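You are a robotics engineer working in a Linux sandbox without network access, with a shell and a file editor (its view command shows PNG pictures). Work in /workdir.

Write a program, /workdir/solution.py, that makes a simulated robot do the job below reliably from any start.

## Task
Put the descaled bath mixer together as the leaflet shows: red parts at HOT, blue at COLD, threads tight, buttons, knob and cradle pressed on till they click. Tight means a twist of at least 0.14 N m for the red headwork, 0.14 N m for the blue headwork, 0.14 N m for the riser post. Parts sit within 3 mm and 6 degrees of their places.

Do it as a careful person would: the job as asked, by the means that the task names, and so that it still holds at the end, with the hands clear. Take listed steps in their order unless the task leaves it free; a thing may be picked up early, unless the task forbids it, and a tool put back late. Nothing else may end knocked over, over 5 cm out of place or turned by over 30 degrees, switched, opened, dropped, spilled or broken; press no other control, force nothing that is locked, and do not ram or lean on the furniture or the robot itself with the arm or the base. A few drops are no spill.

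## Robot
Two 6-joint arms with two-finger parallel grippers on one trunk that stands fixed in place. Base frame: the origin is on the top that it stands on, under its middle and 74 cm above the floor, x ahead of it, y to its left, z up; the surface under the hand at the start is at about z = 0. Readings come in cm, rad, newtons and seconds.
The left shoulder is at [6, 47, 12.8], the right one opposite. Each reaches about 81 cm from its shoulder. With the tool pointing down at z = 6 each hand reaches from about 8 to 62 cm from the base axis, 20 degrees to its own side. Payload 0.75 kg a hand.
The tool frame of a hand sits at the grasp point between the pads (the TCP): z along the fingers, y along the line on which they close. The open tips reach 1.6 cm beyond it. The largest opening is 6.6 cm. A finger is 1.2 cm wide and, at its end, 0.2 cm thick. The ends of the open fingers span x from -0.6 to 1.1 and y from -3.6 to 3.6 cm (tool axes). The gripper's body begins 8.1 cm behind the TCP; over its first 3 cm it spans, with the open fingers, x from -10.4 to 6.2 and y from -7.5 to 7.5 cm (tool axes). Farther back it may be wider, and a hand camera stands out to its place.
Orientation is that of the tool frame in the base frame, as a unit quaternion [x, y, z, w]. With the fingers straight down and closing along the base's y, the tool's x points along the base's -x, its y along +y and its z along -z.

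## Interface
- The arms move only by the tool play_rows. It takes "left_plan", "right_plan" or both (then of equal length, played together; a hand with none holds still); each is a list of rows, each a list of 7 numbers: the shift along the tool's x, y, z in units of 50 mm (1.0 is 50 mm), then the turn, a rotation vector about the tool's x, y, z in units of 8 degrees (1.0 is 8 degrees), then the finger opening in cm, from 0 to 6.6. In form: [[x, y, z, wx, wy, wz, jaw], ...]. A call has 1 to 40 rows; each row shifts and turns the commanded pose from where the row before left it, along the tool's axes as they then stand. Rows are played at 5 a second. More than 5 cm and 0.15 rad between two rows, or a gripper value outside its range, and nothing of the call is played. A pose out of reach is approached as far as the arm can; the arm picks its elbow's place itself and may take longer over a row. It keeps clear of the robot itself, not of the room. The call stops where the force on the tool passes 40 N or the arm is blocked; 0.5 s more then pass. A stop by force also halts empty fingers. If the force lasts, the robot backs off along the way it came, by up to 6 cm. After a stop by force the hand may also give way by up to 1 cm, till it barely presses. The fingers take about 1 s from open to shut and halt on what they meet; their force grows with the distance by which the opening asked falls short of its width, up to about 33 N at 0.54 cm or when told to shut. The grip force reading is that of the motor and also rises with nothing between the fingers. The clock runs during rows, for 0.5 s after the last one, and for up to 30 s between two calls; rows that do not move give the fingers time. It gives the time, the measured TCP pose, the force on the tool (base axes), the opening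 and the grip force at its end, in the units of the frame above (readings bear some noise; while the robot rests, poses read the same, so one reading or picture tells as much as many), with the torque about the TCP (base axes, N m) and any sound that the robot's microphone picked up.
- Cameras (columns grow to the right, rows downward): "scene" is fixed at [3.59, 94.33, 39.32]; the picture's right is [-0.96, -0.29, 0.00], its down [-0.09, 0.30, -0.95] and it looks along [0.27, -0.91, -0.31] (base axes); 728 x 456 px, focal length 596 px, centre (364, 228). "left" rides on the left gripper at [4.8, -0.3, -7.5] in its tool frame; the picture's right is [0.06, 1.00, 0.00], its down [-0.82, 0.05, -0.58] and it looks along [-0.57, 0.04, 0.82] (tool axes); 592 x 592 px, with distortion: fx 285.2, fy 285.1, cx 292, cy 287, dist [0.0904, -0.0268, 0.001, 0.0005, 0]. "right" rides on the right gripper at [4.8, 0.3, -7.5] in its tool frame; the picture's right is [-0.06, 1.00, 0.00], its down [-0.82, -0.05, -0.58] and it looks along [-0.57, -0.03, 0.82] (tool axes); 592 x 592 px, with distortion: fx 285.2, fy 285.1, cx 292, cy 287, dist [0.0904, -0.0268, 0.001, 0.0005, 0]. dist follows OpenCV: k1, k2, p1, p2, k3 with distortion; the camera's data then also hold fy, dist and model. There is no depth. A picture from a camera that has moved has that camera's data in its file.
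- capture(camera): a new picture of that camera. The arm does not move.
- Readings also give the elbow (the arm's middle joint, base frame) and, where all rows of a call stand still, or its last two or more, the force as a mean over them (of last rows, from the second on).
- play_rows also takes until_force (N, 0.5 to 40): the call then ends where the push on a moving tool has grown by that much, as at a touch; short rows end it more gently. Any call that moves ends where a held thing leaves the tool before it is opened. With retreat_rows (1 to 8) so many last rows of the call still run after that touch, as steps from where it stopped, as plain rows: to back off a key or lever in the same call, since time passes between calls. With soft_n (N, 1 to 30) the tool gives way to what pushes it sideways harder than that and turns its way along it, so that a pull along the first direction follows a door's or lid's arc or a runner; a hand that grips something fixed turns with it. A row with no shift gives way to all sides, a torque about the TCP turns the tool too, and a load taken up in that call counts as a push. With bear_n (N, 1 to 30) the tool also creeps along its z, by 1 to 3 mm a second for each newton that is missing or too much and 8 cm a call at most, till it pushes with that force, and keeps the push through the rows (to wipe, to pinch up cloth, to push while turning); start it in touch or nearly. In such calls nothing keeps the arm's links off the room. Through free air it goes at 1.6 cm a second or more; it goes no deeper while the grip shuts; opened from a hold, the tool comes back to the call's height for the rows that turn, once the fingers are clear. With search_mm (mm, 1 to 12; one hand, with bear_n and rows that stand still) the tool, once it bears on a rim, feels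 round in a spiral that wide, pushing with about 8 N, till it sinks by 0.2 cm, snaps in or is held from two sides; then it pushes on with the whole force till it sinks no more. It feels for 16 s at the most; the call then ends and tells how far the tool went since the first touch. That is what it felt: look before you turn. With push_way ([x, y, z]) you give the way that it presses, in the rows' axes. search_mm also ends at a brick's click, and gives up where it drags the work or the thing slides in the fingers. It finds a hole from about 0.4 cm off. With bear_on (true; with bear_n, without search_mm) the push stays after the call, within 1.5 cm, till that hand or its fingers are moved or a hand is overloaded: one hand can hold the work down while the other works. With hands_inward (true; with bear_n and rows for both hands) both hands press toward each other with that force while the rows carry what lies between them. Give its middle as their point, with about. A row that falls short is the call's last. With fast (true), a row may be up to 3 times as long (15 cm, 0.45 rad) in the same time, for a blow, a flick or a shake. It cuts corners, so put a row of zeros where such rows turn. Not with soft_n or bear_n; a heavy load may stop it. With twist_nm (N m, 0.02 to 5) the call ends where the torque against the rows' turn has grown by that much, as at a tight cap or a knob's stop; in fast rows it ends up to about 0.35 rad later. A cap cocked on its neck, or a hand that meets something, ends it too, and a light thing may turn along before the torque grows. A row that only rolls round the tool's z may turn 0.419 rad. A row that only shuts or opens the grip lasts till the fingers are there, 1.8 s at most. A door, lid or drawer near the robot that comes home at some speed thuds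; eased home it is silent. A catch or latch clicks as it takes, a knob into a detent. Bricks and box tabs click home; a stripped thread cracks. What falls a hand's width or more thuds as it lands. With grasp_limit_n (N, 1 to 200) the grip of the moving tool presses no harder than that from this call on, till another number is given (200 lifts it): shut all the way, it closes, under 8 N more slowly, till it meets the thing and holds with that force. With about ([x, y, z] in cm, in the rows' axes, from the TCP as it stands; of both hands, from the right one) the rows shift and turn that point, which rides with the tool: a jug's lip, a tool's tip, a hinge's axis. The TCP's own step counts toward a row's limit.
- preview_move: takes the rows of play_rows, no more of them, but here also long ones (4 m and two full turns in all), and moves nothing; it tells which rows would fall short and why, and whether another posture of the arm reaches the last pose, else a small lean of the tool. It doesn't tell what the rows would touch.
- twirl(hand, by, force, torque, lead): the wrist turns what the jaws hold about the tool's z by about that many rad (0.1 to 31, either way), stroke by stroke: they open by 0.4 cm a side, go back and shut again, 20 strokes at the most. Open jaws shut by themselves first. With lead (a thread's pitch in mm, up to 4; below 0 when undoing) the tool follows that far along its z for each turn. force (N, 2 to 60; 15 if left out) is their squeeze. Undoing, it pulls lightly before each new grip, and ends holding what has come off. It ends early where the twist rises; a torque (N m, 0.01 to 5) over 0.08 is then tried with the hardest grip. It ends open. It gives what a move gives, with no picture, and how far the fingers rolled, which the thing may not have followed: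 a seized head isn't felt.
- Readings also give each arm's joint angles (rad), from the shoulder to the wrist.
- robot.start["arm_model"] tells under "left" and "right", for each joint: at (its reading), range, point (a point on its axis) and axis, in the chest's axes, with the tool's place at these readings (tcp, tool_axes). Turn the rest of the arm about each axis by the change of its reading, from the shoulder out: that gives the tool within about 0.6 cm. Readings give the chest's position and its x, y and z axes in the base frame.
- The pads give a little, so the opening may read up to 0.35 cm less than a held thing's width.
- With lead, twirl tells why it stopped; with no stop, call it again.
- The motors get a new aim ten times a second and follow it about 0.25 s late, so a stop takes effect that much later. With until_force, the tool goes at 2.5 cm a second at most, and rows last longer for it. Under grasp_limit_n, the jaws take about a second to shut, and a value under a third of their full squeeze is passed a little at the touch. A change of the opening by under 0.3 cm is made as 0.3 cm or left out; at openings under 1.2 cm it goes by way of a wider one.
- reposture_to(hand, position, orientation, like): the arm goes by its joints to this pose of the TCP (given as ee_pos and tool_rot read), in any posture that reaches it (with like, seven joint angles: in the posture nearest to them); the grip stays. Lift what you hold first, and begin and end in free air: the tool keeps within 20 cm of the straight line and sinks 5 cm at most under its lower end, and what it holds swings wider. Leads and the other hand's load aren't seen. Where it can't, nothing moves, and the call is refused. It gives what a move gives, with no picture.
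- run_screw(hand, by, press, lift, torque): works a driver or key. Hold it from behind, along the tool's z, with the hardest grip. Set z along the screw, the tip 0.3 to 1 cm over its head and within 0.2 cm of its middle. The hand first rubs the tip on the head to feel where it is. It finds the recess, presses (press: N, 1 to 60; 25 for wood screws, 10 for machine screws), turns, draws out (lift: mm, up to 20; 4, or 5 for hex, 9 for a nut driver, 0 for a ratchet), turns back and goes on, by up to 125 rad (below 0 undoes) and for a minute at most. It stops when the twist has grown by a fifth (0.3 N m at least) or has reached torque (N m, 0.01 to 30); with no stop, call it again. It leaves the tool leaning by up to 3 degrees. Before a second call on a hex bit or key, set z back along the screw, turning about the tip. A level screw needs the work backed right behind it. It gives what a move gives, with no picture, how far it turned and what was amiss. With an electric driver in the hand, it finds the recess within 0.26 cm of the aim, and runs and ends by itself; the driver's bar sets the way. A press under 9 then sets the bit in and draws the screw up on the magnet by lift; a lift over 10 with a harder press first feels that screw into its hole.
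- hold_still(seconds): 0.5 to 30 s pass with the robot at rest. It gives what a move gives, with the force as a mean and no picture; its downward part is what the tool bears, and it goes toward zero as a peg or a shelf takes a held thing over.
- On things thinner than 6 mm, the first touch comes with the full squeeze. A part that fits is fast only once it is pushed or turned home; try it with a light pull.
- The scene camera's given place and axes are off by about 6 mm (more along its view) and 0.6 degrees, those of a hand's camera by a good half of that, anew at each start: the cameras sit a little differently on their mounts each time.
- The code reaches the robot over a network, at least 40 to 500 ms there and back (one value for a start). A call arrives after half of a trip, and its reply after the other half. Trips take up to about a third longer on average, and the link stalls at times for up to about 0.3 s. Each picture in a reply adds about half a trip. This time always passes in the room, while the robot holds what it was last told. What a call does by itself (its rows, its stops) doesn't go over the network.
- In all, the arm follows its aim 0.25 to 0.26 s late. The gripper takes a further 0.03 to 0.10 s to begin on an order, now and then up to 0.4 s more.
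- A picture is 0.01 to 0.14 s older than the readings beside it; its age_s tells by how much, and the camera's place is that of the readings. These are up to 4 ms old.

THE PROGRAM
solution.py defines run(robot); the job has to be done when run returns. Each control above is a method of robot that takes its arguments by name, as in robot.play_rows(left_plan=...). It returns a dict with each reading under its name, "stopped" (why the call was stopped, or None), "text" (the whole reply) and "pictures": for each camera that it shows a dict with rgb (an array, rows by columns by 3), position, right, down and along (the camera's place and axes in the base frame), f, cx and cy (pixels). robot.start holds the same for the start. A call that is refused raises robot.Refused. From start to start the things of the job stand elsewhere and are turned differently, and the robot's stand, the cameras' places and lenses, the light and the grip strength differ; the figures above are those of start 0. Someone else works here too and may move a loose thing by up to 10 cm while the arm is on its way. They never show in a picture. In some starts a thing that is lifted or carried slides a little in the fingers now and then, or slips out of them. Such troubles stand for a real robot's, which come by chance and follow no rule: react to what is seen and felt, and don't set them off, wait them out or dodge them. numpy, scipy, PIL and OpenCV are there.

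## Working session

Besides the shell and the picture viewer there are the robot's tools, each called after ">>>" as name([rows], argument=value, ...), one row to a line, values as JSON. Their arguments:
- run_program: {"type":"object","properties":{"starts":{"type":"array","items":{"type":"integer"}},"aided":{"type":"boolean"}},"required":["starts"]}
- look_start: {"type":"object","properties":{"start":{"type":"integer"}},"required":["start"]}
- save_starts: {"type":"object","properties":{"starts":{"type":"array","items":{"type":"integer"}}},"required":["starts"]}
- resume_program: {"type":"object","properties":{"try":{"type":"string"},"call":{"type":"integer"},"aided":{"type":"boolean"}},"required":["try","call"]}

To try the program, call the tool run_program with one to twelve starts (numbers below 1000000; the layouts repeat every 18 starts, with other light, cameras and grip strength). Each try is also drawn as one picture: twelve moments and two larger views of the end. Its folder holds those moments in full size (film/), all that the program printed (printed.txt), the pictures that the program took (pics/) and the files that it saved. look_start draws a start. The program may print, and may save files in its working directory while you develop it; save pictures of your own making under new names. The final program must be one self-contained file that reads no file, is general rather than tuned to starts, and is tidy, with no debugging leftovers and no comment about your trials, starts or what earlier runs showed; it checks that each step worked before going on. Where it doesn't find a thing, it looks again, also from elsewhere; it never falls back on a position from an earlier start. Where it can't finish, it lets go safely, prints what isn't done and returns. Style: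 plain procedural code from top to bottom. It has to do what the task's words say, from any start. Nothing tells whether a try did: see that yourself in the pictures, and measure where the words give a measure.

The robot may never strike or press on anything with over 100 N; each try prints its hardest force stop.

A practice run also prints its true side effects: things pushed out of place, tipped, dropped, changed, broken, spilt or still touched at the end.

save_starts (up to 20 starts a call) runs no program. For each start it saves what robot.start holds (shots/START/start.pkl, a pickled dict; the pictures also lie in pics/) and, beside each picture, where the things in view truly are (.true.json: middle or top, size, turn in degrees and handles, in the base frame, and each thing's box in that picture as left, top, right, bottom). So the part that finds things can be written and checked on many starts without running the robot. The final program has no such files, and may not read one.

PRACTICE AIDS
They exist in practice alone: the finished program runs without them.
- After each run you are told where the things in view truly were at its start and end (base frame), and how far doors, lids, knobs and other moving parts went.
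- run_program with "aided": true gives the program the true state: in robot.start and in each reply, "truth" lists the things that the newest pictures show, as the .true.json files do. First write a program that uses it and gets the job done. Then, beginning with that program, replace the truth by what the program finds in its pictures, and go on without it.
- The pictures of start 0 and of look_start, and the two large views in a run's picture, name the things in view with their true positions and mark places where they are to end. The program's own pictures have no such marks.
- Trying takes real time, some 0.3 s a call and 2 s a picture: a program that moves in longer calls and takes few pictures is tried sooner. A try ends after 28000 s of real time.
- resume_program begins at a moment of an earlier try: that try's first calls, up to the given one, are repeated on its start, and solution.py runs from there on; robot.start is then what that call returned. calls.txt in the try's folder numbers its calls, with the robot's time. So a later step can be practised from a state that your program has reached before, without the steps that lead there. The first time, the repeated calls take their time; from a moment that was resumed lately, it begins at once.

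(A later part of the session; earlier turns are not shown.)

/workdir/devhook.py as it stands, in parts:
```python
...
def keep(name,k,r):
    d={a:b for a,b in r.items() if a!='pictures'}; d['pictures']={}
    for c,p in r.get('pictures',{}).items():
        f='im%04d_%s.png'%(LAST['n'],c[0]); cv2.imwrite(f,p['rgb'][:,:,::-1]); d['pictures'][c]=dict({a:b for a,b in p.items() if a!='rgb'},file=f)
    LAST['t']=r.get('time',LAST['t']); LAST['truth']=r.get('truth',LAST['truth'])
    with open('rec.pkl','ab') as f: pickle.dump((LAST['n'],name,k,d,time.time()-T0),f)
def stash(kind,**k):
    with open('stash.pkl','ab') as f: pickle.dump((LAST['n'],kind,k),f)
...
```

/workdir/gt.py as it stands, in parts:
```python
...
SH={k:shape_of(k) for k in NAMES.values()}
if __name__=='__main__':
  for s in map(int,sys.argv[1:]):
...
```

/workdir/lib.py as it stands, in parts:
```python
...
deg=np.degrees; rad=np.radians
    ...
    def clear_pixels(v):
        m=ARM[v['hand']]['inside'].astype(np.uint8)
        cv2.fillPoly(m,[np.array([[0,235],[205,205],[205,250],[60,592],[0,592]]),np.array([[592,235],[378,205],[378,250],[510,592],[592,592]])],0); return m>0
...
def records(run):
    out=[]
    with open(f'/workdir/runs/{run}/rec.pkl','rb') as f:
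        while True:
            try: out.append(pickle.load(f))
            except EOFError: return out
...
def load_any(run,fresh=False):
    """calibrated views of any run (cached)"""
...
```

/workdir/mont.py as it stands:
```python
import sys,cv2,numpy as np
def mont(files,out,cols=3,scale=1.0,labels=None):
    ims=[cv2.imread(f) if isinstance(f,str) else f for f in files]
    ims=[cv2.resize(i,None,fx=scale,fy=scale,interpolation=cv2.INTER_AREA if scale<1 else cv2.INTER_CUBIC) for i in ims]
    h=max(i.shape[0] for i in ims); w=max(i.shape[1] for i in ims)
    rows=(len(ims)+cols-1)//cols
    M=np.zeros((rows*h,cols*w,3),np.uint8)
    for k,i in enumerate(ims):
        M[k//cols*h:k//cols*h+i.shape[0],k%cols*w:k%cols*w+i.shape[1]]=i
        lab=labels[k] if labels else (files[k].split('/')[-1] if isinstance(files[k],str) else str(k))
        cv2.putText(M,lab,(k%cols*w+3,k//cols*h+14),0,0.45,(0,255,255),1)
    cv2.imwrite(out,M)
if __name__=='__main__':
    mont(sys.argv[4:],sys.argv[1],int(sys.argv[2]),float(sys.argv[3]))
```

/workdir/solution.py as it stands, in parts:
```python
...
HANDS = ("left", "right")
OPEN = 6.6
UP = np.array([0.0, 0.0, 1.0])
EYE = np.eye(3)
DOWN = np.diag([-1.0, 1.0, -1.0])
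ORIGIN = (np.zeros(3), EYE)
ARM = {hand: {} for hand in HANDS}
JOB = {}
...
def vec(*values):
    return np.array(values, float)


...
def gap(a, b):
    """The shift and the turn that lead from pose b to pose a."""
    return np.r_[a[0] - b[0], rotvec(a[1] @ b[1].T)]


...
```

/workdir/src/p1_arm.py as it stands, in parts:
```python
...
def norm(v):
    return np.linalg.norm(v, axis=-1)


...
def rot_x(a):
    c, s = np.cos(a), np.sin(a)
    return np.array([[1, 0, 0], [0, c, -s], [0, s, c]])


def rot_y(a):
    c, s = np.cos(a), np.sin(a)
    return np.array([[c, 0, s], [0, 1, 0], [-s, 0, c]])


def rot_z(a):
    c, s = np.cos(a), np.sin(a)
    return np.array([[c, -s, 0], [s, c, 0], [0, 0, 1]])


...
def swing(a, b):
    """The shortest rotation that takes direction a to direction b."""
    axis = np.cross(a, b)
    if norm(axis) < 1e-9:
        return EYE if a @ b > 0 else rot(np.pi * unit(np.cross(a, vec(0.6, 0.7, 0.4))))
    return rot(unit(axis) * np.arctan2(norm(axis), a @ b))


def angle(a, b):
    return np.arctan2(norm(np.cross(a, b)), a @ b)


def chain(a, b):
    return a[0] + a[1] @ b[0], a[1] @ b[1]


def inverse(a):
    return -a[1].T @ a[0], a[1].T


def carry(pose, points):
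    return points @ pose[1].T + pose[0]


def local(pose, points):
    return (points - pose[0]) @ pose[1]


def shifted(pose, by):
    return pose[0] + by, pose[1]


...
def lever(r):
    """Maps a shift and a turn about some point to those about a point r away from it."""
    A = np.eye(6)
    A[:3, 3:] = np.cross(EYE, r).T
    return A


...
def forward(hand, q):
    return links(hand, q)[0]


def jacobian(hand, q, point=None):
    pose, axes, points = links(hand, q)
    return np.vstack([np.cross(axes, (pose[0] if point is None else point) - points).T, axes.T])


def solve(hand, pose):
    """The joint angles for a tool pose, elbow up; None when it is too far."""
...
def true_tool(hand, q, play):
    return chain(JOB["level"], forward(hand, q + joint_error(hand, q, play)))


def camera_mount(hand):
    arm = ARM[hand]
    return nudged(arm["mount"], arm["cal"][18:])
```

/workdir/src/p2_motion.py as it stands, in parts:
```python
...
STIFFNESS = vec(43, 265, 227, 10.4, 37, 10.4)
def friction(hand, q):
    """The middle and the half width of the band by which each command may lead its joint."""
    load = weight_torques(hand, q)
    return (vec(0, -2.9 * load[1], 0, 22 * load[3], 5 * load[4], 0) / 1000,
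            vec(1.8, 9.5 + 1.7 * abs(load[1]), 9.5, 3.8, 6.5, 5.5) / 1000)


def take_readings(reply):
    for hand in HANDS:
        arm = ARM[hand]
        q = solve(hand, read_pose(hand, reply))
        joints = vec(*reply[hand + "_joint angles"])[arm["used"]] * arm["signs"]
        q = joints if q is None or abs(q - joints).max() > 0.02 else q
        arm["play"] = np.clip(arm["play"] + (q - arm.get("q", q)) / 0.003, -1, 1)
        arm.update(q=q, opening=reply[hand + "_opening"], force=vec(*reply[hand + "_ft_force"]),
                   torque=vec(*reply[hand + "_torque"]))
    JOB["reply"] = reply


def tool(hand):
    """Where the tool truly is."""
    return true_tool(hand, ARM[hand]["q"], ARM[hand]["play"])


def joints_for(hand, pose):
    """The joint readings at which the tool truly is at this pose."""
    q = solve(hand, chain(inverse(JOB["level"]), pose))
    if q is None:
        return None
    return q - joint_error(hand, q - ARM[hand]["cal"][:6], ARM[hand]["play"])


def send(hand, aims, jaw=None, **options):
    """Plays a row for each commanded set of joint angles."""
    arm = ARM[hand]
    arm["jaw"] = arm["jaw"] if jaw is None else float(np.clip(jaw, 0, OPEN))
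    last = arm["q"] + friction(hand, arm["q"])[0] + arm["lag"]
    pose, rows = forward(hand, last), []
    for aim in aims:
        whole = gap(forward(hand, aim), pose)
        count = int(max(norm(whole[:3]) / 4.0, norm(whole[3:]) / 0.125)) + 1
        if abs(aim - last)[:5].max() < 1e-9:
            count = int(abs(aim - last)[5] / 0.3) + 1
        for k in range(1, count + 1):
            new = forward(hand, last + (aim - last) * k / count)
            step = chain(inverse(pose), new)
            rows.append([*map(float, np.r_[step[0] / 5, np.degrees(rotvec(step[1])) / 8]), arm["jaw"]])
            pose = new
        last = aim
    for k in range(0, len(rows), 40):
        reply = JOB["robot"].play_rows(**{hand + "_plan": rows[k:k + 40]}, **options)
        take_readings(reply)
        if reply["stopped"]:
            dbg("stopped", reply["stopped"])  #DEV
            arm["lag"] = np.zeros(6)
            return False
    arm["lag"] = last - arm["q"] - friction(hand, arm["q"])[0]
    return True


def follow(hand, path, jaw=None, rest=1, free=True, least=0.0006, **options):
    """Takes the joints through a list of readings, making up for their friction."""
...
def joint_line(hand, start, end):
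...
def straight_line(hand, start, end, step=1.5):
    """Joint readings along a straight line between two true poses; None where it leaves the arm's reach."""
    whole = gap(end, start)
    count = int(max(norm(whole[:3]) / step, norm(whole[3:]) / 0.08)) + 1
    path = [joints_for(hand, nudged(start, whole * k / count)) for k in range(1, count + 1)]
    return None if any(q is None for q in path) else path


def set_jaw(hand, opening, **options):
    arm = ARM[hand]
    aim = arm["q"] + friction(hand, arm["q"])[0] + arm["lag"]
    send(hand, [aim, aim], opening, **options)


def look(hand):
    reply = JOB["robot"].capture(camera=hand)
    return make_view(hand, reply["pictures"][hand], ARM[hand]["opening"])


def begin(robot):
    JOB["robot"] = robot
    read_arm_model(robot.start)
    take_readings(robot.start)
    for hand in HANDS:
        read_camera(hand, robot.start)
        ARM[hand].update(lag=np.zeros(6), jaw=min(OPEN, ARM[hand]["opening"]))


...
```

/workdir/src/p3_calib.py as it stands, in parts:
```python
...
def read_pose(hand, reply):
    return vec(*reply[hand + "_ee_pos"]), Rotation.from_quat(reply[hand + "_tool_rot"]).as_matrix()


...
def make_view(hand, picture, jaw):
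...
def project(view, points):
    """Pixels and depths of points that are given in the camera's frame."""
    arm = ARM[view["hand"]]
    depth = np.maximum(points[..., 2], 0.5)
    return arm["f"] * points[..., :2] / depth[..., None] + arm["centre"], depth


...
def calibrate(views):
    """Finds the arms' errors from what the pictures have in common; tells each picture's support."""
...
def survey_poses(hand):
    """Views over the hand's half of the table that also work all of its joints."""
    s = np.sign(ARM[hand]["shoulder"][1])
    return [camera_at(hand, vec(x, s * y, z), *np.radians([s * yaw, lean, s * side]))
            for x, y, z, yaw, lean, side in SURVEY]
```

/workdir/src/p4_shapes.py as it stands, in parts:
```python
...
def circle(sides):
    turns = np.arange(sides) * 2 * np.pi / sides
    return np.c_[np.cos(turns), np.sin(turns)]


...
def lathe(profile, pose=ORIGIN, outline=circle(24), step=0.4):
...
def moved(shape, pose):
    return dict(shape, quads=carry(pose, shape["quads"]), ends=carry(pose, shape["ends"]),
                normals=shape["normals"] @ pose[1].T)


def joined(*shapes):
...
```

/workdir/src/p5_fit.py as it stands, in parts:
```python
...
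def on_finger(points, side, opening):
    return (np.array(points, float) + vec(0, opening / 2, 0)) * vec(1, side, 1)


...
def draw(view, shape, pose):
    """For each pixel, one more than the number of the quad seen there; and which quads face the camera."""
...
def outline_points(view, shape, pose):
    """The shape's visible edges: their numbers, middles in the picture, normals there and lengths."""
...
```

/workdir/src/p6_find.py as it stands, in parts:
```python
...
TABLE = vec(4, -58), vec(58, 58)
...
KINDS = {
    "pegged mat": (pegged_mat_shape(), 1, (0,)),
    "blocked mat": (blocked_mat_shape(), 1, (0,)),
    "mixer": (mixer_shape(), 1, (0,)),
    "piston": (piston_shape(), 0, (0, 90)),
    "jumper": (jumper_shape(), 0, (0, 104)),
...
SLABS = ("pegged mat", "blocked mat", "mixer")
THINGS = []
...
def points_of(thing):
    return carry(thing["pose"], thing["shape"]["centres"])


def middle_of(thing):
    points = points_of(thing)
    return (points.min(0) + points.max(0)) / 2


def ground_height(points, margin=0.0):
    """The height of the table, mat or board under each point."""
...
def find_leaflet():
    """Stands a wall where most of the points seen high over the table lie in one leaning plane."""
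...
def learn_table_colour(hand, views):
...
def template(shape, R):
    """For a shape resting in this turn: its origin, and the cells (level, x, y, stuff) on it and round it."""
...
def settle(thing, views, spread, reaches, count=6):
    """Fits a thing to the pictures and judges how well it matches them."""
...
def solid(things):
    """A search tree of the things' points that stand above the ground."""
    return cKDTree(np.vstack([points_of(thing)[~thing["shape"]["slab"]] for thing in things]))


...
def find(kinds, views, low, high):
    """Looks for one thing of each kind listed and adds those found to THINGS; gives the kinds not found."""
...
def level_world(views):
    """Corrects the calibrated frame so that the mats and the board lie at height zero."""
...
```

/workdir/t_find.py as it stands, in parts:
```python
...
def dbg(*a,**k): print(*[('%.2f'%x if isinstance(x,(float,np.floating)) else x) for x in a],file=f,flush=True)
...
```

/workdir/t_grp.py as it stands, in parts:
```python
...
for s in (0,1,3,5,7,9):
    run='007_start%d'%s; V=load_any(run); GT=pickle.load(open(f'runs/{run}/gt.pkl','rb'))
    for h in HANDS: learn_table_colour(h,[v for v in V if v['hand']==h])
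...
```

```bash
cd /workdir
python3 - <<'E'
s=open('src/p2_motion.py').read()
s=s.replace("vec(1.8, 9.5 + 1.7 * abs(load[1]), 9.5, 3.8, 6.5, 5.5)","vec(1.7, 8.5 + 1.7 * abs(load[1]), 5.5, 1.8, 3.0, 3.5)")
s=s.replace('''def set_jaw(hand, opening, **options):
    arm = ARM[hand]
    aim = arm["q"] + friction(hand, arm["q"])[0] + arm["lag"]
    send(hand, [aim, aim], opening, **options)
''','''def commanded(hand):
    return ARM[hand]["q"] + friction(hand, ARM[hand]["q"])[0] + ARM[hand]["lag"]


def slide(hand, pose, step=1.0, **options):
    """Moves the tool straight to a pose; tells by how much it misses it."""
    path = straight_line(hand, tool(hand), pose, step)
    if path is not None:
        follow(hand, path, **options)
    return tool(hand)[0] - pose[0]


def push(hand, force, point):
    """Leans on what the tool touches at a point, by leading the joints as far as that force bends them."""
    q = ARM[hand]["q"]
    middle, band = friction(hand, q)
    torques = jacobian(hand, q, point + forward(hand, q)[0] - tool(hand)[0])[:3].T @ force / 100
    start, end = commanded(hand), q + middle + torques / STIFFNESS + band * np.tanh(torques / STIFFNESS / band)
    return send(hand, [start + (end - start) * min(k / 5, 1) for k in range(1, 8)])


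def set_jaw(hand, opening, **options):
    send(hand, [commanded(hand)] * 2, opening, **options)
''')
s=s.replace('''    last = arm["q"] + friction(hand, arm["q"])[0] + arm["lag"]
''','''    last = commanded(hand)
''')
s=s.replace('''    JOB["reply"] = reply
''','''    JOB["reply"] = reply
    JOB["clicked"] = JOB.get("clicked") or "click" in str(reply.get("sound"))
''')
open('src/p2_motion.py','w').write(s)
E
cat > src/p7_plan.py <<'E'


# ---------------------------------------------------------------- planning
# A grip is the pose of the tool in the frame of the part that it holds.

PAD = vec(0.25, 0, 0.8)
BACK_OFF = vec(-1.5, 0, -2.5)

# For each part: the points that may lie between the pads, its width there,
# the turns round its axis at which it may be taken (first, step) and the most that the tool may lean to it.
GRIPS = {
    "piston": ([(0, 0, 2.6)], 1.6, (0, 15), 60),
    "jumper": ([(0, 0, 2.4)], 0.6, (0, 15), 70),
    "headwork": ([(0, 0, 1.5), (0, 0, 1.8)], 2.8, (0, 30), 70),
    "shroud": ([(0, 0, 1.3)], 4.0, (0, 15), 50),
    "handle": ([(0, 0, 1.5)], 2.2, (45, 90), 20),
    "knob": ([(0, 0, 1.4)], 2.1, (0, 15), 60),
    "button": ([(0, 0, 0.8), (0, 0, 1.1)], 2.1, (0, 15), 60),
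    "riser": ([(0, 0, 4.4)], 1.4, (0, 15), 70),
    "cradle": ([(0, 0, 1.3)], 1.8, (0, 180), 30),
    "handset": ([(-0.8, 0, 0)], 2.2, (0, 180), 40)}


def box_points(low, high, step):
    axes = [np.linspace(a, b, int((b - a) / step + 0.99) + 1) for a, b in zip(low, high)]
    return np.stack(np.meshgrid(*axes), -1).reshape(-1, 3)


FINGER = np.vstack([box_points((np.interp(back, (-1.6, 7), (-0.16, -3.2)), np.interp(back, (-1.6, 7), (0, 0.8)), -back),
                               (np.interp(back, (-1.6, 7), (0.83, 2.9)), np.interp(back, (-1.6, 4.4), (0.15, 2.7)), -back),
                               1.3 + 0.3 * back)
                    for back in (-1.6, -1.2, -0.7, -0.1, 0.7, 1.7, 3, 4.4, 6.5)])
PALM = np.vstack([box_points((-4, -7.5, -11.5), (3, 7.5, -8.1), 3.5), box_points((-11.5, -2.2, -13.5), (-5.5, 2.2, -8.3), 3),
                  box_points((4, -1, -10), (6.2, 1, -7.3), 3), box_points((-3.5, -3.5, -23), (3.5, 3.5, -15), 4)])


def family(kind):
    return kind.split()[-1]


def hand_points(opening):
    """Points on the hand, and the distance that each should keep."""
    points = np.vstack([on_finger(FINGER, -1, opening), on_finger(FINGER, 1, opening), PALM])
    return points, np.interp(-points[:, 2], (-1.6, 0, 8), (0.5, 0.6, 2.0))


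def room(poses, points, margins, tree):
    """For each pose, the least share of its margin that a point keeps from the things and the ground."""
    placed = np.array([carry(pose, points) for pose in poses])
    distance = tree.query(placed, distance_upper_bound=np.max(margins))[0]
    distance = np.minimum(distance, placed[..., 2] - ground_height(placed, 0.2) + 0.25)
    return np.minimum((distance / margins).min(1), 1)


def strain(hand, pose):
    """How awkward a tool pose is for the arm; infinite where it cannot be held."""
    arm, q = ARM[hand], joints_for(hand, pose)
    if q is None:
        return np.inf
    bend = q[2] - np.arctan2(arm["upper"][0], arm["upper"][2])
    spare = np.r_[q - arm["low"], arm["high"] - q, q[4] - 0.25, bend - 0.25]
    if spare.min() < 0.06:
        return np.inf
    return 0.02 / spare.min() + 3 * max(0, 0.7 - bend) + 2 * max(0, 0.7 - q[4]) + 0.03 * abs(q[[3, 5]]).sum()


def pose_cost(hand, poses, opening, tree):
    """The cost of working through these tool poses, of which the first is the tightest."""
    cost = max(strain(hand, pose) for pose in poses)
    if cost == np.inf:
        return cost
    share = room(poses, *hand_points(opening), tree).min()
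    return cost + 6 * (1 - share) + 0.8 * angle(poses[0][1][:, 2], -UP) if share > 0.55 else np.inf


def grips_of(kind):
    points, _, (first, step), most = GRIPS[family(kind)]
    for point in points:
        for lean in range(-most, most + 1, 10):
            for turn in range(first, 360, step):
                R = rot_z(np.radians(turn)) @ rot_y(np.radians(lean)) @ DOWN
                yield (point, lean, turn), (vec(*point) - R @ PAD, R)


def approach_opening(kind):
    return GRIPS[family(kind)][1] + 1.5


def release_opening(kind):
    return GRIPS[family(kind)][1] + 1.0


def alike_poses(thing):
    """The thing's pose, with a round one's y axis level; a lying piston also the other way round."""
    position, R = thing["pose"]
    if KINDS[thing["kind"]][1] == 0:
        R = rot_z(np.arctan2(R[1, 2], R[0, 2])) @ rot_y(angle(R[:, 2], UP))
    if thing["kind"] == "piston":
        return [(position, R), chain((position, R), (3.2 * UP, rot_y(np.pi)))]
    return [(position, R)]


def pick_options(thing):
    """All ways to take a thing where it is, as (cost, hand, key, grip, tool pose)."""
    tree, options = solid(THINGS), []
    for pose in alike_poses(thing):
        for key, grip in grips_of(thing["kind"]):
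            at = chain(pose, grip)
            if at[1][2, 2] > -0.6 or abs(at[1][2, 1]) > 0.5:
                continue
            for hand in HANDS:
                cost = pose_cost(hand, [at, shifted(at, 1.5 * UP), shifted(at, 5 * UP)], approach_opening(thing["kind"]), tree)
                if cost < np.inf:
                    options.append((cost + abs(at[1][2, 1]), hand, key, grip, at))
    return sorted(options, key=lambda option: option[0])


def put_option(hand, kind, grip, goal, tree):
    """The cost of the best way to bring a held part to its goal, and the part's pose there."""
    best = np.inf, None
    for spin in goal["spins"]:
        seat = goal["pose"][0], rot_z(spin) @ goal["pose"][1]
        at = chain(seat, grip)
        hover = shifted(at, (goal["mouth"] + 0.8) * UP)
        poses = [shifted(at, goal["release"] * UP), hover, chain(hover, (BACK_OFF, EYE))]
        best = min(best, (pose_cost(hand, poses, release_opening(kind), tree), seat), key=lambda option: option[0])
    return best


def direct_plan(thing, goal, options):
    """The best way to take a thing and bring it to its goal with one hand, as (cost, hand, grip, tool pose, seat)."""
    tree, known = solid([other for other in THINGS if other is not thing]), {}
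    best = (np.inf,)
    for cost, hand, key, grip, at in options:
        if cost > best[0]:
            break
        key = hand, key[:2] if len(goal["spins"]) > 4 else key
        if key not in known:
            known[key] = put_option(hand, thing["kind"], grip, goal, tree)
            best = min(best, (cost + known[key][0], hand, grip, at, known[key][1]), key=lambda plan: plan[0])
    return best


def free_spots(thing):
    """Places on the bare table with room round them, those that both hands reach first."""
    grid = np.mgrid[14:44:2, -40:41:2, 0:1].reshape(3, -1).T * 1.0
    reach = norm(thing["shape"]["centres"][:, :2]).max() + 2.5
    others = solid([other for other in THINGS if other is not thing])
    flat = ground_height(grid, reach - 1.5) == ground_height(grid, 1.5 - reach)
    grid[:, 2] = ground_height(grid)
    clear = np.min([others.query(grid + z * UP)[0] for z in (1, 4, 7)], 0)
    far = np.max([norm(grid - ARM[hand]["shoulder"]) for hand in HANDS], 0) - 1.5 * np.minimum(clear, 7)
    spots = []
    for k in np.argsort(far):
        if flat[k] and clear[k] > reach and all(norm(grid[k] - spot) > 6 for spot in spots):
            spots.append(grid[k])
    return spots


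def relay_plan(thing, goal, options):
    """A way to set a thing down from where it can be brought to its goal; and the goal of that first leg."""
    kind, found, start = thing["kind"], [], thing["pose"]
    for tilt in KINDS[kind][2][:2]:
        for spot in free_spots(thing)[:5]:
            for yaw in np.arange(0, 6.2, np.pi / 4) if tilt or KINDS[kind][1] in (1, 2) else (0, 0.8):
                R = rot_z(yaw) @ rot_x(np.radians(tilt))
                rest = {"pose": (spot + template(thing["shape"], R)[0], R), "mouth": 0.3, "release": 0, "spins": [0]}
                if not tilt and KINDS[kind][1] in (0, 6):
                    rest["spins"] = ALL_ROUND
                first = direct_plan(thing, rest, options)
                if first[0] < np.inf:
                    thing["pose"] = rest["pose"]
                    found.append((first[0] + min(direct_plan(thing, goal, pick_options(thing))[0], 20), first, rest))
                    thing["pose"] = start
            if found and min(item[0] for item in found) < 6:
                break
        if found and min(item[0] for item in found) < 20:
            break
    return min(found, key=lambda item: item[0]) if found else (np.inf, None, None)


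ALL_ROUND = np.arange(0, 6.28, np.pi / 12)


def travel(hand, goal, jaw=None):
    """Takes the arm to these joint readings, lifting it from the shoulder as far as the way needs."""
    arm, start = ARM[hand], ARM[hand]["q"]
    points, margins = hand_points(arm["opening"] if jaw is None else jaw)
    if arm["held"]:
        load = carry(inverse(arm["grip"]), arm["held"]["shape"]["centres"][::12])
        points, margins = np.vstack([points, load]), np.r_[margins, np.full(len(load), 0.6)]
    tree, lift, best = solid([thing for thing in THINGS if thing is not arm["held"]]), vec(0, -1, 0, 0, 0, 0), (np.inf,)
    for up, down in sorted(np.mgrid[0:7, 0:7].reshape(2, -1).T.tolist(), key=sum):
        corners = [start, start + lift * 0.08 * up, goal + lift * 0.08 * down, goal]
        legs = [joint_line(hand, a, b) for a, b in zip(corners, corners[1:])]
        path = np.array([start] + sum(legs, []))
        poses = [true_tool(hand, q, arm["play"]) for q in np.vstack([path[1:-1], (path[1:] + path[:-1]) / 2])]
        away = np.array([min(norm(pose[0] - true_tool(hand, q, arm["play"])[0]) for q in (start, goal)) for pose in poses])
        share = room(poses, points, margins + np.minimum(0.3 * away, 1.5)[:, None], tree)[away > 1]
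        cost = 0.03 * (up + down) + 4 * (1 - share.min(initial=1))
        best = min(best, (cost, legs, up, down), key=lambda option: option[0])
        if best[0] <= 0.03 * (up + down + 1):
            break
    dbg("travel", hand, best[0], best[2:], level=2)  #DEV
    return follow(hand, sum([leg + leg[-1:] for leg in best[1] if abs(leg[-1] - start).max() > 1e-9], []) or [goal], jaw)
E
cat > src/p8_job.py <<'E'


# ---------------------------------------------------------------- the job
# For each step: the part, its place on the mixer, how far above that it first meets the mixer,
# how far above it the fingers let go, and what makes it fast.

HOT, COLD = -9, 9
STEPS = (("piston", (0, 0, 5.9), 3.18, 1.7, "drop"),
         ("jumper", (HOT, 0, 5.0), 3.47, 2.2, "drop"),
         ("jumper", (COLD, 0, 5.0), 3.47, 2.2, "drop"),
         ("red headwork", (HOT, 0, 7.67), 0.8, 0.4, "screw"),
         ("blue headwork", (COLD, 0, 7.67), 0.8, 0.4, "screw"),
         ("shroud", (HOT, 0, 8.47), 6.0, 0, "set"),
         ("shroud", (COLD, 0, 8.47), 6.0, 0, "set"),
         ("handle", (HOT, 0, 11.6), 2.87, 0, "set"),
         ("handle", (COLD, 0, 11.6), 2.87, 0, "set"),
         ("knob", (0, -5.6, 8.1), 1.1, 0, "press"),
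         ("red button", (HOT, 0, 13.6), 0.87, 0, "press"),
         ("blue button", (COLD, 0, 13.6), 0.87, 0, "press"),
         ("riser", (0, 0, 8.27), 0.81, 0.4, "screw"),
         ("cradle", (0, 0, 17.77), 1.2, 0, "press"),
         ("handset", (0.28, 0, 21.05), 2.4, 0, "lay"))


def mixer():
    return next(thing for thing in THINGS if thing["kind"] == "mixer")


def goal_of(step):
    kind, place, mouth, release, how = step
    spins = {"handle": ALL_ROUND[::6], "cradle": (0, np.pi), "handset": (0,)}.get(kind, ALL_ROUND)
    return {"pose": chain(mixer()["pose"], (vec(*place), EYE)), "mouth": mouth, "release": release, "spins": spins, "how": how}


def park(hand):
    s = np.sign(ARM[hand]["shoulder"][1])
    q = solve(hand, (vec(22, 46 * s, 24), DOWN))
    if abs(q - ARM[hand]["q"]).max() > 0.1:
        travel(hand, q) if THINGS else follow(hand, joint_line(hand, ARM[hand]["q"], q))


def work_with(hand):
    park(HANDS[1 - HANDS.index(hand)])


def survey():
    views = []
    for hand in HANDS:
        work_with(hand)
        for pose in survey_poses(hand):
            follow(hand, joint_line(hand, ARM[hand]["q"], solve(hand, pose)), OPEN, rest=0)
            views.append(look(hand))
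    support = calibrate(views)
    dbg("support", support)  #DEV
    for hand in HANDS:
        learn_table_colour(hand, [view for view in views if view["hand"] == hand])
    missing = find(list(SLABS), views, *TABLE)
    level_world(views)
    find_leaflet()
    for hand in HANDS:
        foot = lathe([(10, 0, BLACK), (10, 7, BLACK), (6, 8, BLACK), (6, 17, BLACK), (0, 17)], ORIGIN, circle(48), 1)
        THINGS.append({"kind": "arm", "shape": joined(foot), "pose": (ARM[hand]["shoulder"] * vec(1, 1, 0), EYE)})
    missing += find([step[0] for step in STEPS], views, *TABLE)
    for thing in THINGS:
        stand_upright(thing)
    dbg("missing", missing)  #DEV


def stand_upright(thing):
    """Sets a thing that is seen to stand nearly upright on level ground exactly so."""
    position, R = thing["pose"]
    floor = ground_height(position)
    if angle(R[:, 2], UP) < 0.1 and abs(position[2] - floor) < 0.25:
        thing["pose"] = np.r_[position[:2], floor], swing(R[:, 2], UP) @ R
        return True
    return False


def sight_loose(thing, view):
    """Fits a thing on the table to a new picture; tells whether it is still there."""
    tilt = 0.01 if stand_upright(thing) else 0.06
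    seen = settle(dict(thing), [view], [0.3, 0.3, 0.08, tilt, tilt, 0.1], (0.5, 0.25, 0.1))
    dbg("loose", thing["kind"], seen["pose"][0] - thing["pose"][0], np.array(seen["detail"]))  #DEV
    show(view, seen, "loose")  #DEV
    if seen["match"] > 0.4:
        thing.update(seen)
    return seen["match"] > 0.4


def sight_held(hand, view, spread):
    """Fits the held part to a picture, in the tool's frame."""
    arm = ARM[hand]
    inside = dict(view, camera=camera_mount(hand))
    inside["clear"] = clear_pixels(view)
    thing = dict(arm["held"], pose=inverse(arm["grip"]))
    A = lever(thing["pose"][0] - PAD)
    settle(thing, [inside], A @ np.diag(np.square(spread)) @ A.T, (3 * spread[0], 0.15, 0.08))
    dbg("held", gap(thing["pose"], inverse(arm["grip"])) * vec(10, 10, 10, 57, 57, 57), np.array(thing["detail"]))  #DEV
    show(inside, thing, "held")  #DEV
    arm["grip"] = inverse(thing["pose"])
    view["clear"] = inside["clear"] & (draw(inside, thing["shape"], thing["pose"])[0] == 0)
    return thing["match"]


def sight_mixer(view, spread, reaches):
    thing = mixer()
    before = thing["pose"]
    A = lever(before[0] - view["camera"][0] - 12 * view["camera"][1][:, 2])
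    thing["pose"], edges, _ = fit(thing["shape"], before, [view], A @ np.diag(np.square(spread)) @ A.T, reaches, shake=0.005)
    dbg("mixer", gap(thing["pose"], before) * vec(10, 10, 10, 57, 57, 57), edges)  #DEV
    show(view, thing, "mixer")  #DEV
    return edges


def take(thing, hand, grip, at):
    arm, kind = ARM[hand], thing["kind"]
    work_with(hand)
    hover = shifted(at, 5 * UP)
    travel(hand, joints_for(hand, hover), OPEN)
    before = chain(at, inverse(grip))
    part = chain(inverse(thing["pose"]), before)
    if not sight_loose(thing, look(hand)):
        return False
    at = chain(chain(thing["pose"], part), grip)
    slide(hand, shifted(at, 2.5 * UP), jaw=approach_opening(kind), rest=2)
    miss = slide(hand, at, free=False)
    dbg("at part", 10 * miss)  #DEV
    if norm(miss) > 0.15:
        miss = slide(hand, at, free=False)
        dbg("at part", 10 * miss)  #DEV
    part = chain(inverse(tool(hand)), chain(thing["pose"], part))
    set_jaw(hand, 0)
    dbg("opening", arm["opening"], JOB["reply"][hand + "_grasp_force"])  #DEV
    if arm["opening"] < GRIPS[family(kind)][1] - 0.55:
        set_jaw(hand, approach_opening(kind))
        slide(hand, hover)
        return False
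    axis = part[1][:, 0 if kind == "handset" else 2]
    point = local(part, PAD) * (vec(1, 0, 0) if kind == "handset" else UP)
    R = swing(axis, axis * vec(1, 0, 1)) @ part[1]
    arm.update(held=thing, grip=inverse((carry(part, point) * vec(1, 0, 1) - R @ point, R)))
    slide(hand, shifted(tool(hand), 4 * UP))
    return True


def held_pose(hand):
    return chain(tool(hand), inverse(ARM[hand]["grip"]))


def bring(hand, seat, height, **options):
    """Moves the held part to a height over its seat; tells by how much it misses that."""
    slide(hand, chain(shifted(seat, height * UP), ARM[hand]["grip"]), **options)
    miss = held_pose(hand)[0] - seat[0] - height * UP
    dbg("bring %.2f" % height, 10 * miss, np.degrees(angle(held_pose(hand)[1][:, 2], seat[1][:, 2])), ARM[hand]["force"], JOB["reply"].get("sound"))  #DEV
    return miss


def let_go(hand):
    arm = ARM[hand]
    thing, arm["held"] = arm["held"], None
    thing["pose"] = held_pose(hand)
    follow(hand, [arm["q"]], rest=0, free=False)
    set_jaw(hand, release_opening(thing["kind"]))
    path = straight_line(hand, tool(hand), shifted(tool(hand), 3 * UP))
    follow(hand, path or [arm["q"] - vec(0, 0.06, 0, 0, 0, 0)], rest=0)
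    set_jaw(hand, OPEN)


def put(hand, goal, step=None):
    arm = ARM[hand]
    thing = arm["held"]
    cost, seat = put_option(hand, thing["kind"], arm["grip"], goal, solid([other for other in THINGS if other is not thing]))
    if seat is None:
        seat = goal["seat"]
    mouth = goal["mouth"]
    hover = chain(shifted(seat, (mouth + 0.8) * UP), arm["grip"])
    travel(hand, joints_for(hand, chain(hover, (BACK_OFF, EYE))))
    dbg("opening", arm["opening"])  #DEV
    view = look(hand)
    sight_held(hand, view, (0.12, 0.03, 0.1, 0.015, 0.06, 0.05))
    if step:
        on_mixer = chain(inverse(mixer()["pose"]), seat)
        sight_mixer(view, (0.25, 0.25, 0.12, 0.004, 0.004, 0.01), (0.5, 0.2, 0.08))
        seat = chain(mixer()["pose"], on_mixer)
    bring(hand, seat, mouth + 0.9)
    if step:
        view = look(hand)
        sight_held(hand, view, (0.05, 0.02, 0.05, 0.01, 0.02, 0.02))
        sight_mixer(view, (0.08, 0.08, 0.05, 0.002, 0.002, 0.004), (0.15, 0.08))
        seat = chain(mixer()["pose"], on_mixer)
    for height in (0.55, 0.3):
        bring(hand, seat, mouth + height)
    height, searched = mouth, False
    while height > goal["release"] - 0.25:
        height -= 0.35 if height > mouth - 1 or height < goal["release"] + 1 else 0.7
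        miss = bring(hand, seat, height, free=False, step=0.3)
        if miss[2] > 0.45:
            tell(hand, thing, "blocked")  #DEV
            if searched or not step or miss[2] + height < goal["release"] + 0.2:
                break
            searched = True
            follow(hand, [arm["q"]], rest=0, free=False)
            reply = JOB["robot"].play_rows(**{hand + "_plan": [[0] * 7] * 3}, bear_n=8, search_mm=4,
                                           push_way=[float(x) for x in -read_pose(hand, JOB["reply"])[1][2]])
            take_readings(reply)
            arm["lag"] = np.zeros(6)
            dbg("search", 10 * (held_pose(hand)[0] - seat[0]), reply["text"][:400])  #DEV
            tell(hand, thing, "searched")  #DEV
            seat = np.r_[held_pose(hand)[0][:2], seat[0][2]], seat[1]
            height = (held_pose(hand)[0] - seat[0])[2]
    if goal.get("how") == "press":
        for force in (10, 18, 28):
            push(hand, -force * UP, held_pose(hand)[0])
            dbg("push", force, 10 * (held_pose(hand)[0] - seat[0]), arm["force"], JOB["reply"].get("sound"), JOB["reply"]["text"][:200])  #DEV
    tell(hand, thing, "down")  #DEV
    let_go(hand)
    view = look(hand)
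    tell(None, thing, "free")  #DEV
    show(view, thing, "free")  #DEV


def screw(thing, step):
    goal = goal_of(step)
    height, width = {"headwork": (1.15, 2.8), "riser": (3.4, 1.4)}[family(step[0])]
    tree, options = solid(THINGS), []
    for hand in HANDS:
        for spin in ALL_ROUND:
            at = thing["pose"][0] + (height + 1.6) * UP, rot_z(spin) @ DOWN
            options.append((pose_cost(hand, [at], width + 1.5, tree), hand, at))
    cost, hand, at = min(options, key=lambda option: option[0])
    dbg("screw", hand, cost)  #DEV
    if cost == np.inf:
        return
    work_with(hand)
    above = joints_for(hand, at) - vec(0, 0.07, 0, 0, 0, 0)
    travel(hand, above, OPEN)
    view = look(hand)
    sight_mixer(view, (0.25, 0.25, 0.12, 0.004, 0.004, 0.01), (0.5, 0.2, 0.08))
    seat = goal_of(step)["pose"]
    at = np.r_[seat[0][:2], at[0][2]], at[1]
    follow(hand, joint_line(hand, ARM[hand]["q"], joints_for(hand, at) - vec(0, 0.015, 0, 0, 0, 0)), width + 1.5, rest=2)
    dbg("at screw", 10 * slide(hand, at), 10 * slide(hand, at))  #DEV
    for _ in range(3):
        reply = JOB["robot"].twirl(hand=hand, by=12.0, force=25, torque=0.3, lead=2.0)
        take_readings(reply)
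        ARM[hand].update(lag=np.zeros(6), jaw=ARM[hand]["opening"])
        dbg("twirl", 10 * (tool(hand)[0] - at[0]), reply["stopped"], reply["text"][:500])  #DEV
        tell(hand, thing, "twirled")  #DEV
        if "twist" in reply["text"] or "tight" in reply["text"]:
            break
    set_jaw(hand, OPEN)
    follow(hand, joint_line(hand, ARM[hand]["q"], ARM[hand]["q"] - vec(0, 0.07, 0, 0, 0, 0)))


def install(step):
    for attempt in range(4):
        goal, plans = goal_of(step), []
        for thing in THINGS:
            if thing["kind"] == step[0]:
                options = pick_options(thing)
                plans.append((direct_plan(thing, goal, options), thing, options))
        if not plans:
            return False
        plan, thing, options = min(plans, key=lambda item: item[0][0])
        relay = plan[0] > 5 and relay_plan(thing, goal, options)
        if relay and relay[0] + 1 < plan[0]:
            _, plan, goal = relay
        if plan[0] == np.inf:
            dbg("NO PLAN", step, len(options))  #DEV
            return False
        cost, hand, grip, at, goal["seat"] = plan
        dbg("PLAN", step[:2], "direct" if "how" in goal else "relay", hand, cost, "lean %d" % np.degrees(np.arcsin(grip[1][2, 0])), middle_of(thing))  #DEV
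        if not take(thing, hand, grip, at):
            continue
        put(hand, goal, step if "how" in goal else None)
        if "how" not in goal:
            continue
        if goal["how"] == "screw":
            screw(thing, step)
        THINGS[:] = [other for other in THINGS if other is not thing]
        if goal["how"] != "drop":
            mixer()["shape"] = joined(mixer()["shape"], moved(thing["shape"], (vec(*step[1]), EYE)))
        return True
    return False


def run(robot):
    begin(robot)
    survey()
    for step in STEPS:
        if not install(step):
            print("Not done:", step[0])
    for hand in HANDS:
        park(hand)
E
python3 - <<'E'
s=open('/workdir/src/p2_motion.py').read()
s=s.replace('ARM[hand].update(lag=np.zeros(6), jaw=min(OPEN, ARM[hand]["opening"]))','ARM[hand].update(lag=np.zeros(6), jaw=min(OPEN, ARM[hand]["opening"]), held=None)')
s=s.replace('''    return make_view(hand, reply["pictures"][hand], ARM[hand]["opening"])''','''    view = make_view(hand, reply["pictures"][hand], ARM[hand]["opening"])
    stash("view", tag="look" if THINGS else "survey", hand=hand, q=view["q"], play=view["play"], jaw=view["jaw"], grip=ARM[hand].get("grip"), held=ARM[hand]["held"] and ARM[hand]["held"]["kind"], things=[(t["kind"], t["pose"]) for t in THINGS], cal={h: ARM[h]["cal"] for h in HANDS}, level=JOB["level"])  #DEV
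    return view''')
open('/workdir/src/p2_motion.py','w').write(s)
E
cat > m_dev.py <<'E'

NAMES={'mixer':'bath mixer body','jumper':'washer jumper','shroud':'bell shroud','piston':'diverter piston','handle':'cross handle','handset':'shower handset','red button':'red index button','blue button':'blue index button','knob':'diverter knob','riser':'riser post','cradle':'handset cradle'}
def show(v,thing,tag):
    u=project(v,local(v['camera'],points_of(thing)))[0]; c=(u.min(0)+u.max(0))/2; h=np.ptp(u,axis=0).max()*0.75+10
    if tag=='mixer' or h>230: c,h=vec(290,230),230
    s=180/h; M=np.array([[s,0,180-s*c[0]],[0,s,180-s*c[1]]]); im=cv2.warpAffine(v['rgb'][:,:,::-1].copy(),M,(360,360),flags=cv2.INTER_CUBIC)
    for p in outline_points(v,thing['shape'],thing['pose'])[1]@M[:,:2].T+M[:,2]: cv2.circle(im,tuple(np.int32(p*16).tolist()),12,(0,255,0),-1,cv2.LINE_AA,4)
    cv2.imwrite('s%04d_%s.jpg'%(LAST['n'],tag),im)
def tell(hand,thing,tag):
    """true place of the thing on the mixer"""
    if not LAST['truth']: return
    if hand: look(hand)
    T=LAST['truth']; m=[t for t in T if t['name']=='bath mixer body']
    if m: LAST['m']=m[0]
    if 'm' not in LAST: return
    m=LAST['m']; R=rot_z(np.radians(m['yaw'])); M=(vec(*m['centre'])*vec(1,1,0)+R@vec(0,2.3,0),R)
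    p=held_pose(hand)[0] if hand and ARM[hand]['held'] else thing['pose'][0]
    c=[t for t in T if t['name']==NAMES.get(thing['kind'],thing['kind'])]
    if not c: return dbg('TRUE',tag,'unseen')
    t=min(c,key=lambda t:norm(vec(*t['centre'])-p)); q=thing['shape']['quads'].reshape(-1,3); mid=(q.min(0)+q.max(0))/2
    dbg('TRUE',tag,thing['kind'],local(M,vec(*t['centre']))-mid,'tilt',t['tilt'],'yaw',(t['yaw']-m['yaw']+180)%360-180,'mixer',m['centre'],m['yaw'])
E
python3 - <<'E'
import sys; sys.path.insert(0,'/workdir')
from lib import *
R=records('008_start'+[d for d in os.listdir('runs') if d.startswith('008')][0].split('start')[1])
d=R[5][3]; print({k:(v if k in('text','stopped') else type(v).__name__) for k,v in d.items()})
E
```

```text
{'stopped': None, 'text': 'time: 10.3\nleft_ee_pos: [33.92, 11.51, 16.96]\nleft_tool_rot: [0.0, 1.0, 0.011, -0.005]\nleft_ft_force: [-2.9, 4.1, -1.2]\nleft_mean force: [-3.48, 4.05, -1.32]\nleft_torque: [-0.05, 0.0, 0.01]\nleft_opening: 6.6\nleft_grasp_force: 0.0\nleft_joint angles: [0.908, 0.342, 0.0, 1.3, -0.005, 1.522, 0.906]\nleft_elbow: [15.69, 34.61, 39.1]\nright_ee_pos: [19.98, -43.97, 23.68]\nright_tool_rot: [-0.001, 1.0, 0.0, -0.002]\nright_ft_force: [2.4, 1.0, 2.9]\nright_mean force: [1.94, 1.33, 2.48]\nright_torque: [-0.03, 0.09, -0.01]\nright_opening: 6.6\nright_grasp_force: 0.1\nright_joint angles: [0.211, -0.719, 0.0, 2.143, 0.0, 1.721, 0.208]\nright_elbow: [-8.9, -50.19, 39.32]\nchest position: [0.0, -0.03, 12.78]\nchest axes: [[1.0, 0.0, 0.0], [0.0, 1.0, 0.0], [0.0, 0.0, 1.0]]', 'time': 'float', 'left_ee_pos': 'list', 'left_tool_rot': 'list', 'left_ft_force': 'list', 'left_mean force': 'list', 'left_torque': 'list', 'left_opening': 'float', 'left_grasp_force': 'float', 'left_joint angles': 'list', 'left_elbow': 'list',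 'right_ee_pos': 'list', 'right_tool_rot': 'list', 'right_ft_force': 'list', 'right_mean force': 'list', 'right_torque': 'list', 'right_opening': 'float', 'right_grasp_force': 'float', 'right_joint angles': 'list', 'right_elbow': 'list', 'chest position': 'list', 'chest axes': 'list', 'pictures': 'dict'}
```

```bash
cd /workdir && python3 - <<'E'
s=open('src/p2_motion.py').read()
s=s.replace('''"click" in str(reply.get("sound"))
''','''"click" in reply.get("text", "")
    extra = [l for l in reply.get("text", "").splitlines() if not l.startswith(("left_", "right_", "time", "chest"))]  #DEV
    extra and dbg("SAYS", " / ".join(extra)[:600])  #DEV
''')
open('src/p2_motion.py','w').write(s)
s=open('src/p8_job.py').read()
s=s.replace(', JOB["reply"].get("sound"), JOB["reply"]["text"][:200])',')').replace(', JOB["reply"].get("sound"))',')').replace(', reply["text"][:400])',')').replace(', reply["stopped"], reply["text"][:500])',', reply["stopped"])')
s=s.replace('''        if "twist" in reply["text"] or "tight" in reply["text"]:''','''        if tool(hand)[0][2] < at[0][2] - 1.0 or "twist" in reply["text"] or "tight" in reply["text"]:''')
open('src/p8_job.py','w').write(s)
E
cat > t_plan.py <<'E'
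from lib import *
import lib
def world(s):
    run='007_start%d'%s; JOB['level']=ORIGIN; V=load_any(run); f=f'runs/{run}/things.pkl'; THINGS.clear()
    for h in HANDS: learn_table_colour(h,[v for v in V if v['hand']==h])
    if not os.path.exists(f):
        find(list(SLABS),V,*TABLE); level_world(V); find_leaflet(); find([x[0] for x in STEPS],V,*TABLE)
        for t in THINGS: stand_upright(t)
        pickle.dump((THINGS,JOB['level']),open(f,'wb'))
    T,JOB['level']=pickle.load(open(f,'rb')); THINGS[:]=T
    for t in THINGS:
        if t['kind'] in KINDS: t['shape']=KINDS[t['kind']][0]
if __name__=='__main__':
  for s in map(int,sys.argv[1:]):
    world(s); out=[]; t0=time.time()
    for step in STEPS:
        goal=goal_of(step); plans=[]
        for thing in THINGS:
            if thing['kind']==step[0]: o=pick_options(thing); plans.append((direct_plan(thing,goal,o),thing,o))
        plan,thing,o=min(plans,key=lambda a:a[0][0]); txt='%s %.1f'%(step[0].replace('headwork','hw').replace('button','bt'),plan[0])
        if plan[0]<np.inf: txt+=' %s%d'%(plan[1][0],round(deg(np.arcsin(plan[2][1][2,0]))))
        if plan[0]>5:
            t1=time.time(); r=relay_plan(thing,goal,o); txt+=' RELAY(%d) %.1f %.0fs'%(len(o),r[0],time.time()-t1)
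        out.append(txt); THINGS[:]=[x for x in THINGS if x is not thing]
        if step[4]!='drop': mixer()['shape']=joined(mixer()['shape'],moved(thing['shape'],(vec(*step[1]),EYE)))
    print(s,'%.0fs'%(time.time()-t0),' | '.join(out),flush=True)
E
python3 t_plan.py 0 1 2 3 & python3 t_plan.py 5 7 9 11; wait
```

```text
5 8s piston 1.8 l0 | jumper 1.7 l0 | jumper 2.6 l30 | red hw 1.4 l-60 | blue hw 1.4 l-70 | shroud 0.1 l0 | shroud 1.0 l30 | handle inf RELAY(17) 0.9 0s | handle 0.5 r0 | knob 0.1 l0 | red bt 0.1 l0 | blue bt 1.3 r20 | riser inf RELAY(0) inf 0s | cradle 4.1 r-20 | handset 1.2 r30
0 9s piston 1.4 l0 | jumper 1.6 l0 | jumper 2.6 l20 | red hw inf RELAY(0) inf 0s | blue hw 1.5 l70 | shroud 0.3 l-10 | shroud 0.8 l30 | handle inf RELAY(10) 1.0 0s | handle 0.6 r0 | knob 0.1 l0 | red bt 0.1 l0 | blue bt 1.3 r20 | riser 1.0 r-20 | cradle inf RELAY(8) 1.7 1s | handset 1.5 r30
7 8s piston 4.2 l60 | jumper 1.7 l0 | jumper 3.1 l40 | red hw 1.5 l-70 | blue hw 1.5 l50 | shroud 0.2 l0 | shroud 1.6 l40 | handle inf RELAY(17) 1.2 0s | handle inf RELAY(0) inf 1s | knob 0.5 l10 | red bt 0.2 l0 | blue bt 0.6 r10 | riser 1.9 r50 | cradle 4.5 r-20 | handset 1.2 r30
1 8s piston 1.3 l0 | jumper 1.7 l0 | jumper inf RELAY(0) inf 0s | red hw inf RELAY(0) inf 0s | blue hw 1.5 l60 | shroud 0.1 l0 | shroud 0.7 l-30 | handle inf RELAY(10) 1.0 0s | handle 1.8 r10 | knob 0.1 l0 | red bt 0.1 l0 | blue bt 1.6 l30 | riser 1.9 r-60 | cradle inf RELAY(8) 1.4 1s | handset 1.2 r30
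9 8s piston 1.3 l0 | jumper 1.7 l0 | jumper 2.6 l20 | red hw inf RELAY(0) inf 0s | blue hw 1.5 l60 | shroud 0.1 l0 | shroud 1.0 l30 | handle inf RELAY(14) 0.9 0s | handle 0.5 r0 | knob 2.0 l-60 | red bt 0.1 l0 | blue bt 1.6 l30 | riser 1.8 r-70 | cradle 4.1 r-20 | handset 1.2 r30
2 8s piston 1.4 l0 | jumper 2.9 l30 | jumper inf RELAY(0) inf 0s | red hw inf RELAY(0) inf 0s | blue hw 0.1 l0 | shroud 1.0 l30 | shroud 0.1 l0 | handle 0.5 r0 | handle 2.5 r-20 | knob 0.2 l0 | red bt 0.6 l30 | blue bt 0.1 l0 | riser 0.4 r10 | cradle 0.3 r0 | handset 0.6 r10
11 8s piston 1.3 l0 | jumper 1.7 l0 | jumper 2.5 l20 | red hw 1.6 l40 | blue hw 1.5 l60 | shroud 0.1 l0 | shroud 0.8 l30 | handle 3.4 r20 | handle 0.5 r0 | knob 0.1 l0 | red bt 0.1 l0 | blue bt 0.7 l30 | riser 1.6 r70 | cradle 1.4 r10 | handset 1.0 r20
3 9s piston 1.3 l0 | jumper 2.6 l30 | jumper 1.6 l0 | red hw 1.4 l-70 | blue hw inf RELAY(0) inf 1s | shroud 1.0 l30 | shroud 0.1 l0 | handle 0.5 r0 | handle 3.7 r20 | knob 0.4 l10 | red bt 1.6 l30 | blue bt 0.1 l0 | riser 0.4 r10 | cradle 4.2 r-20 | handset 1.5 r20
```

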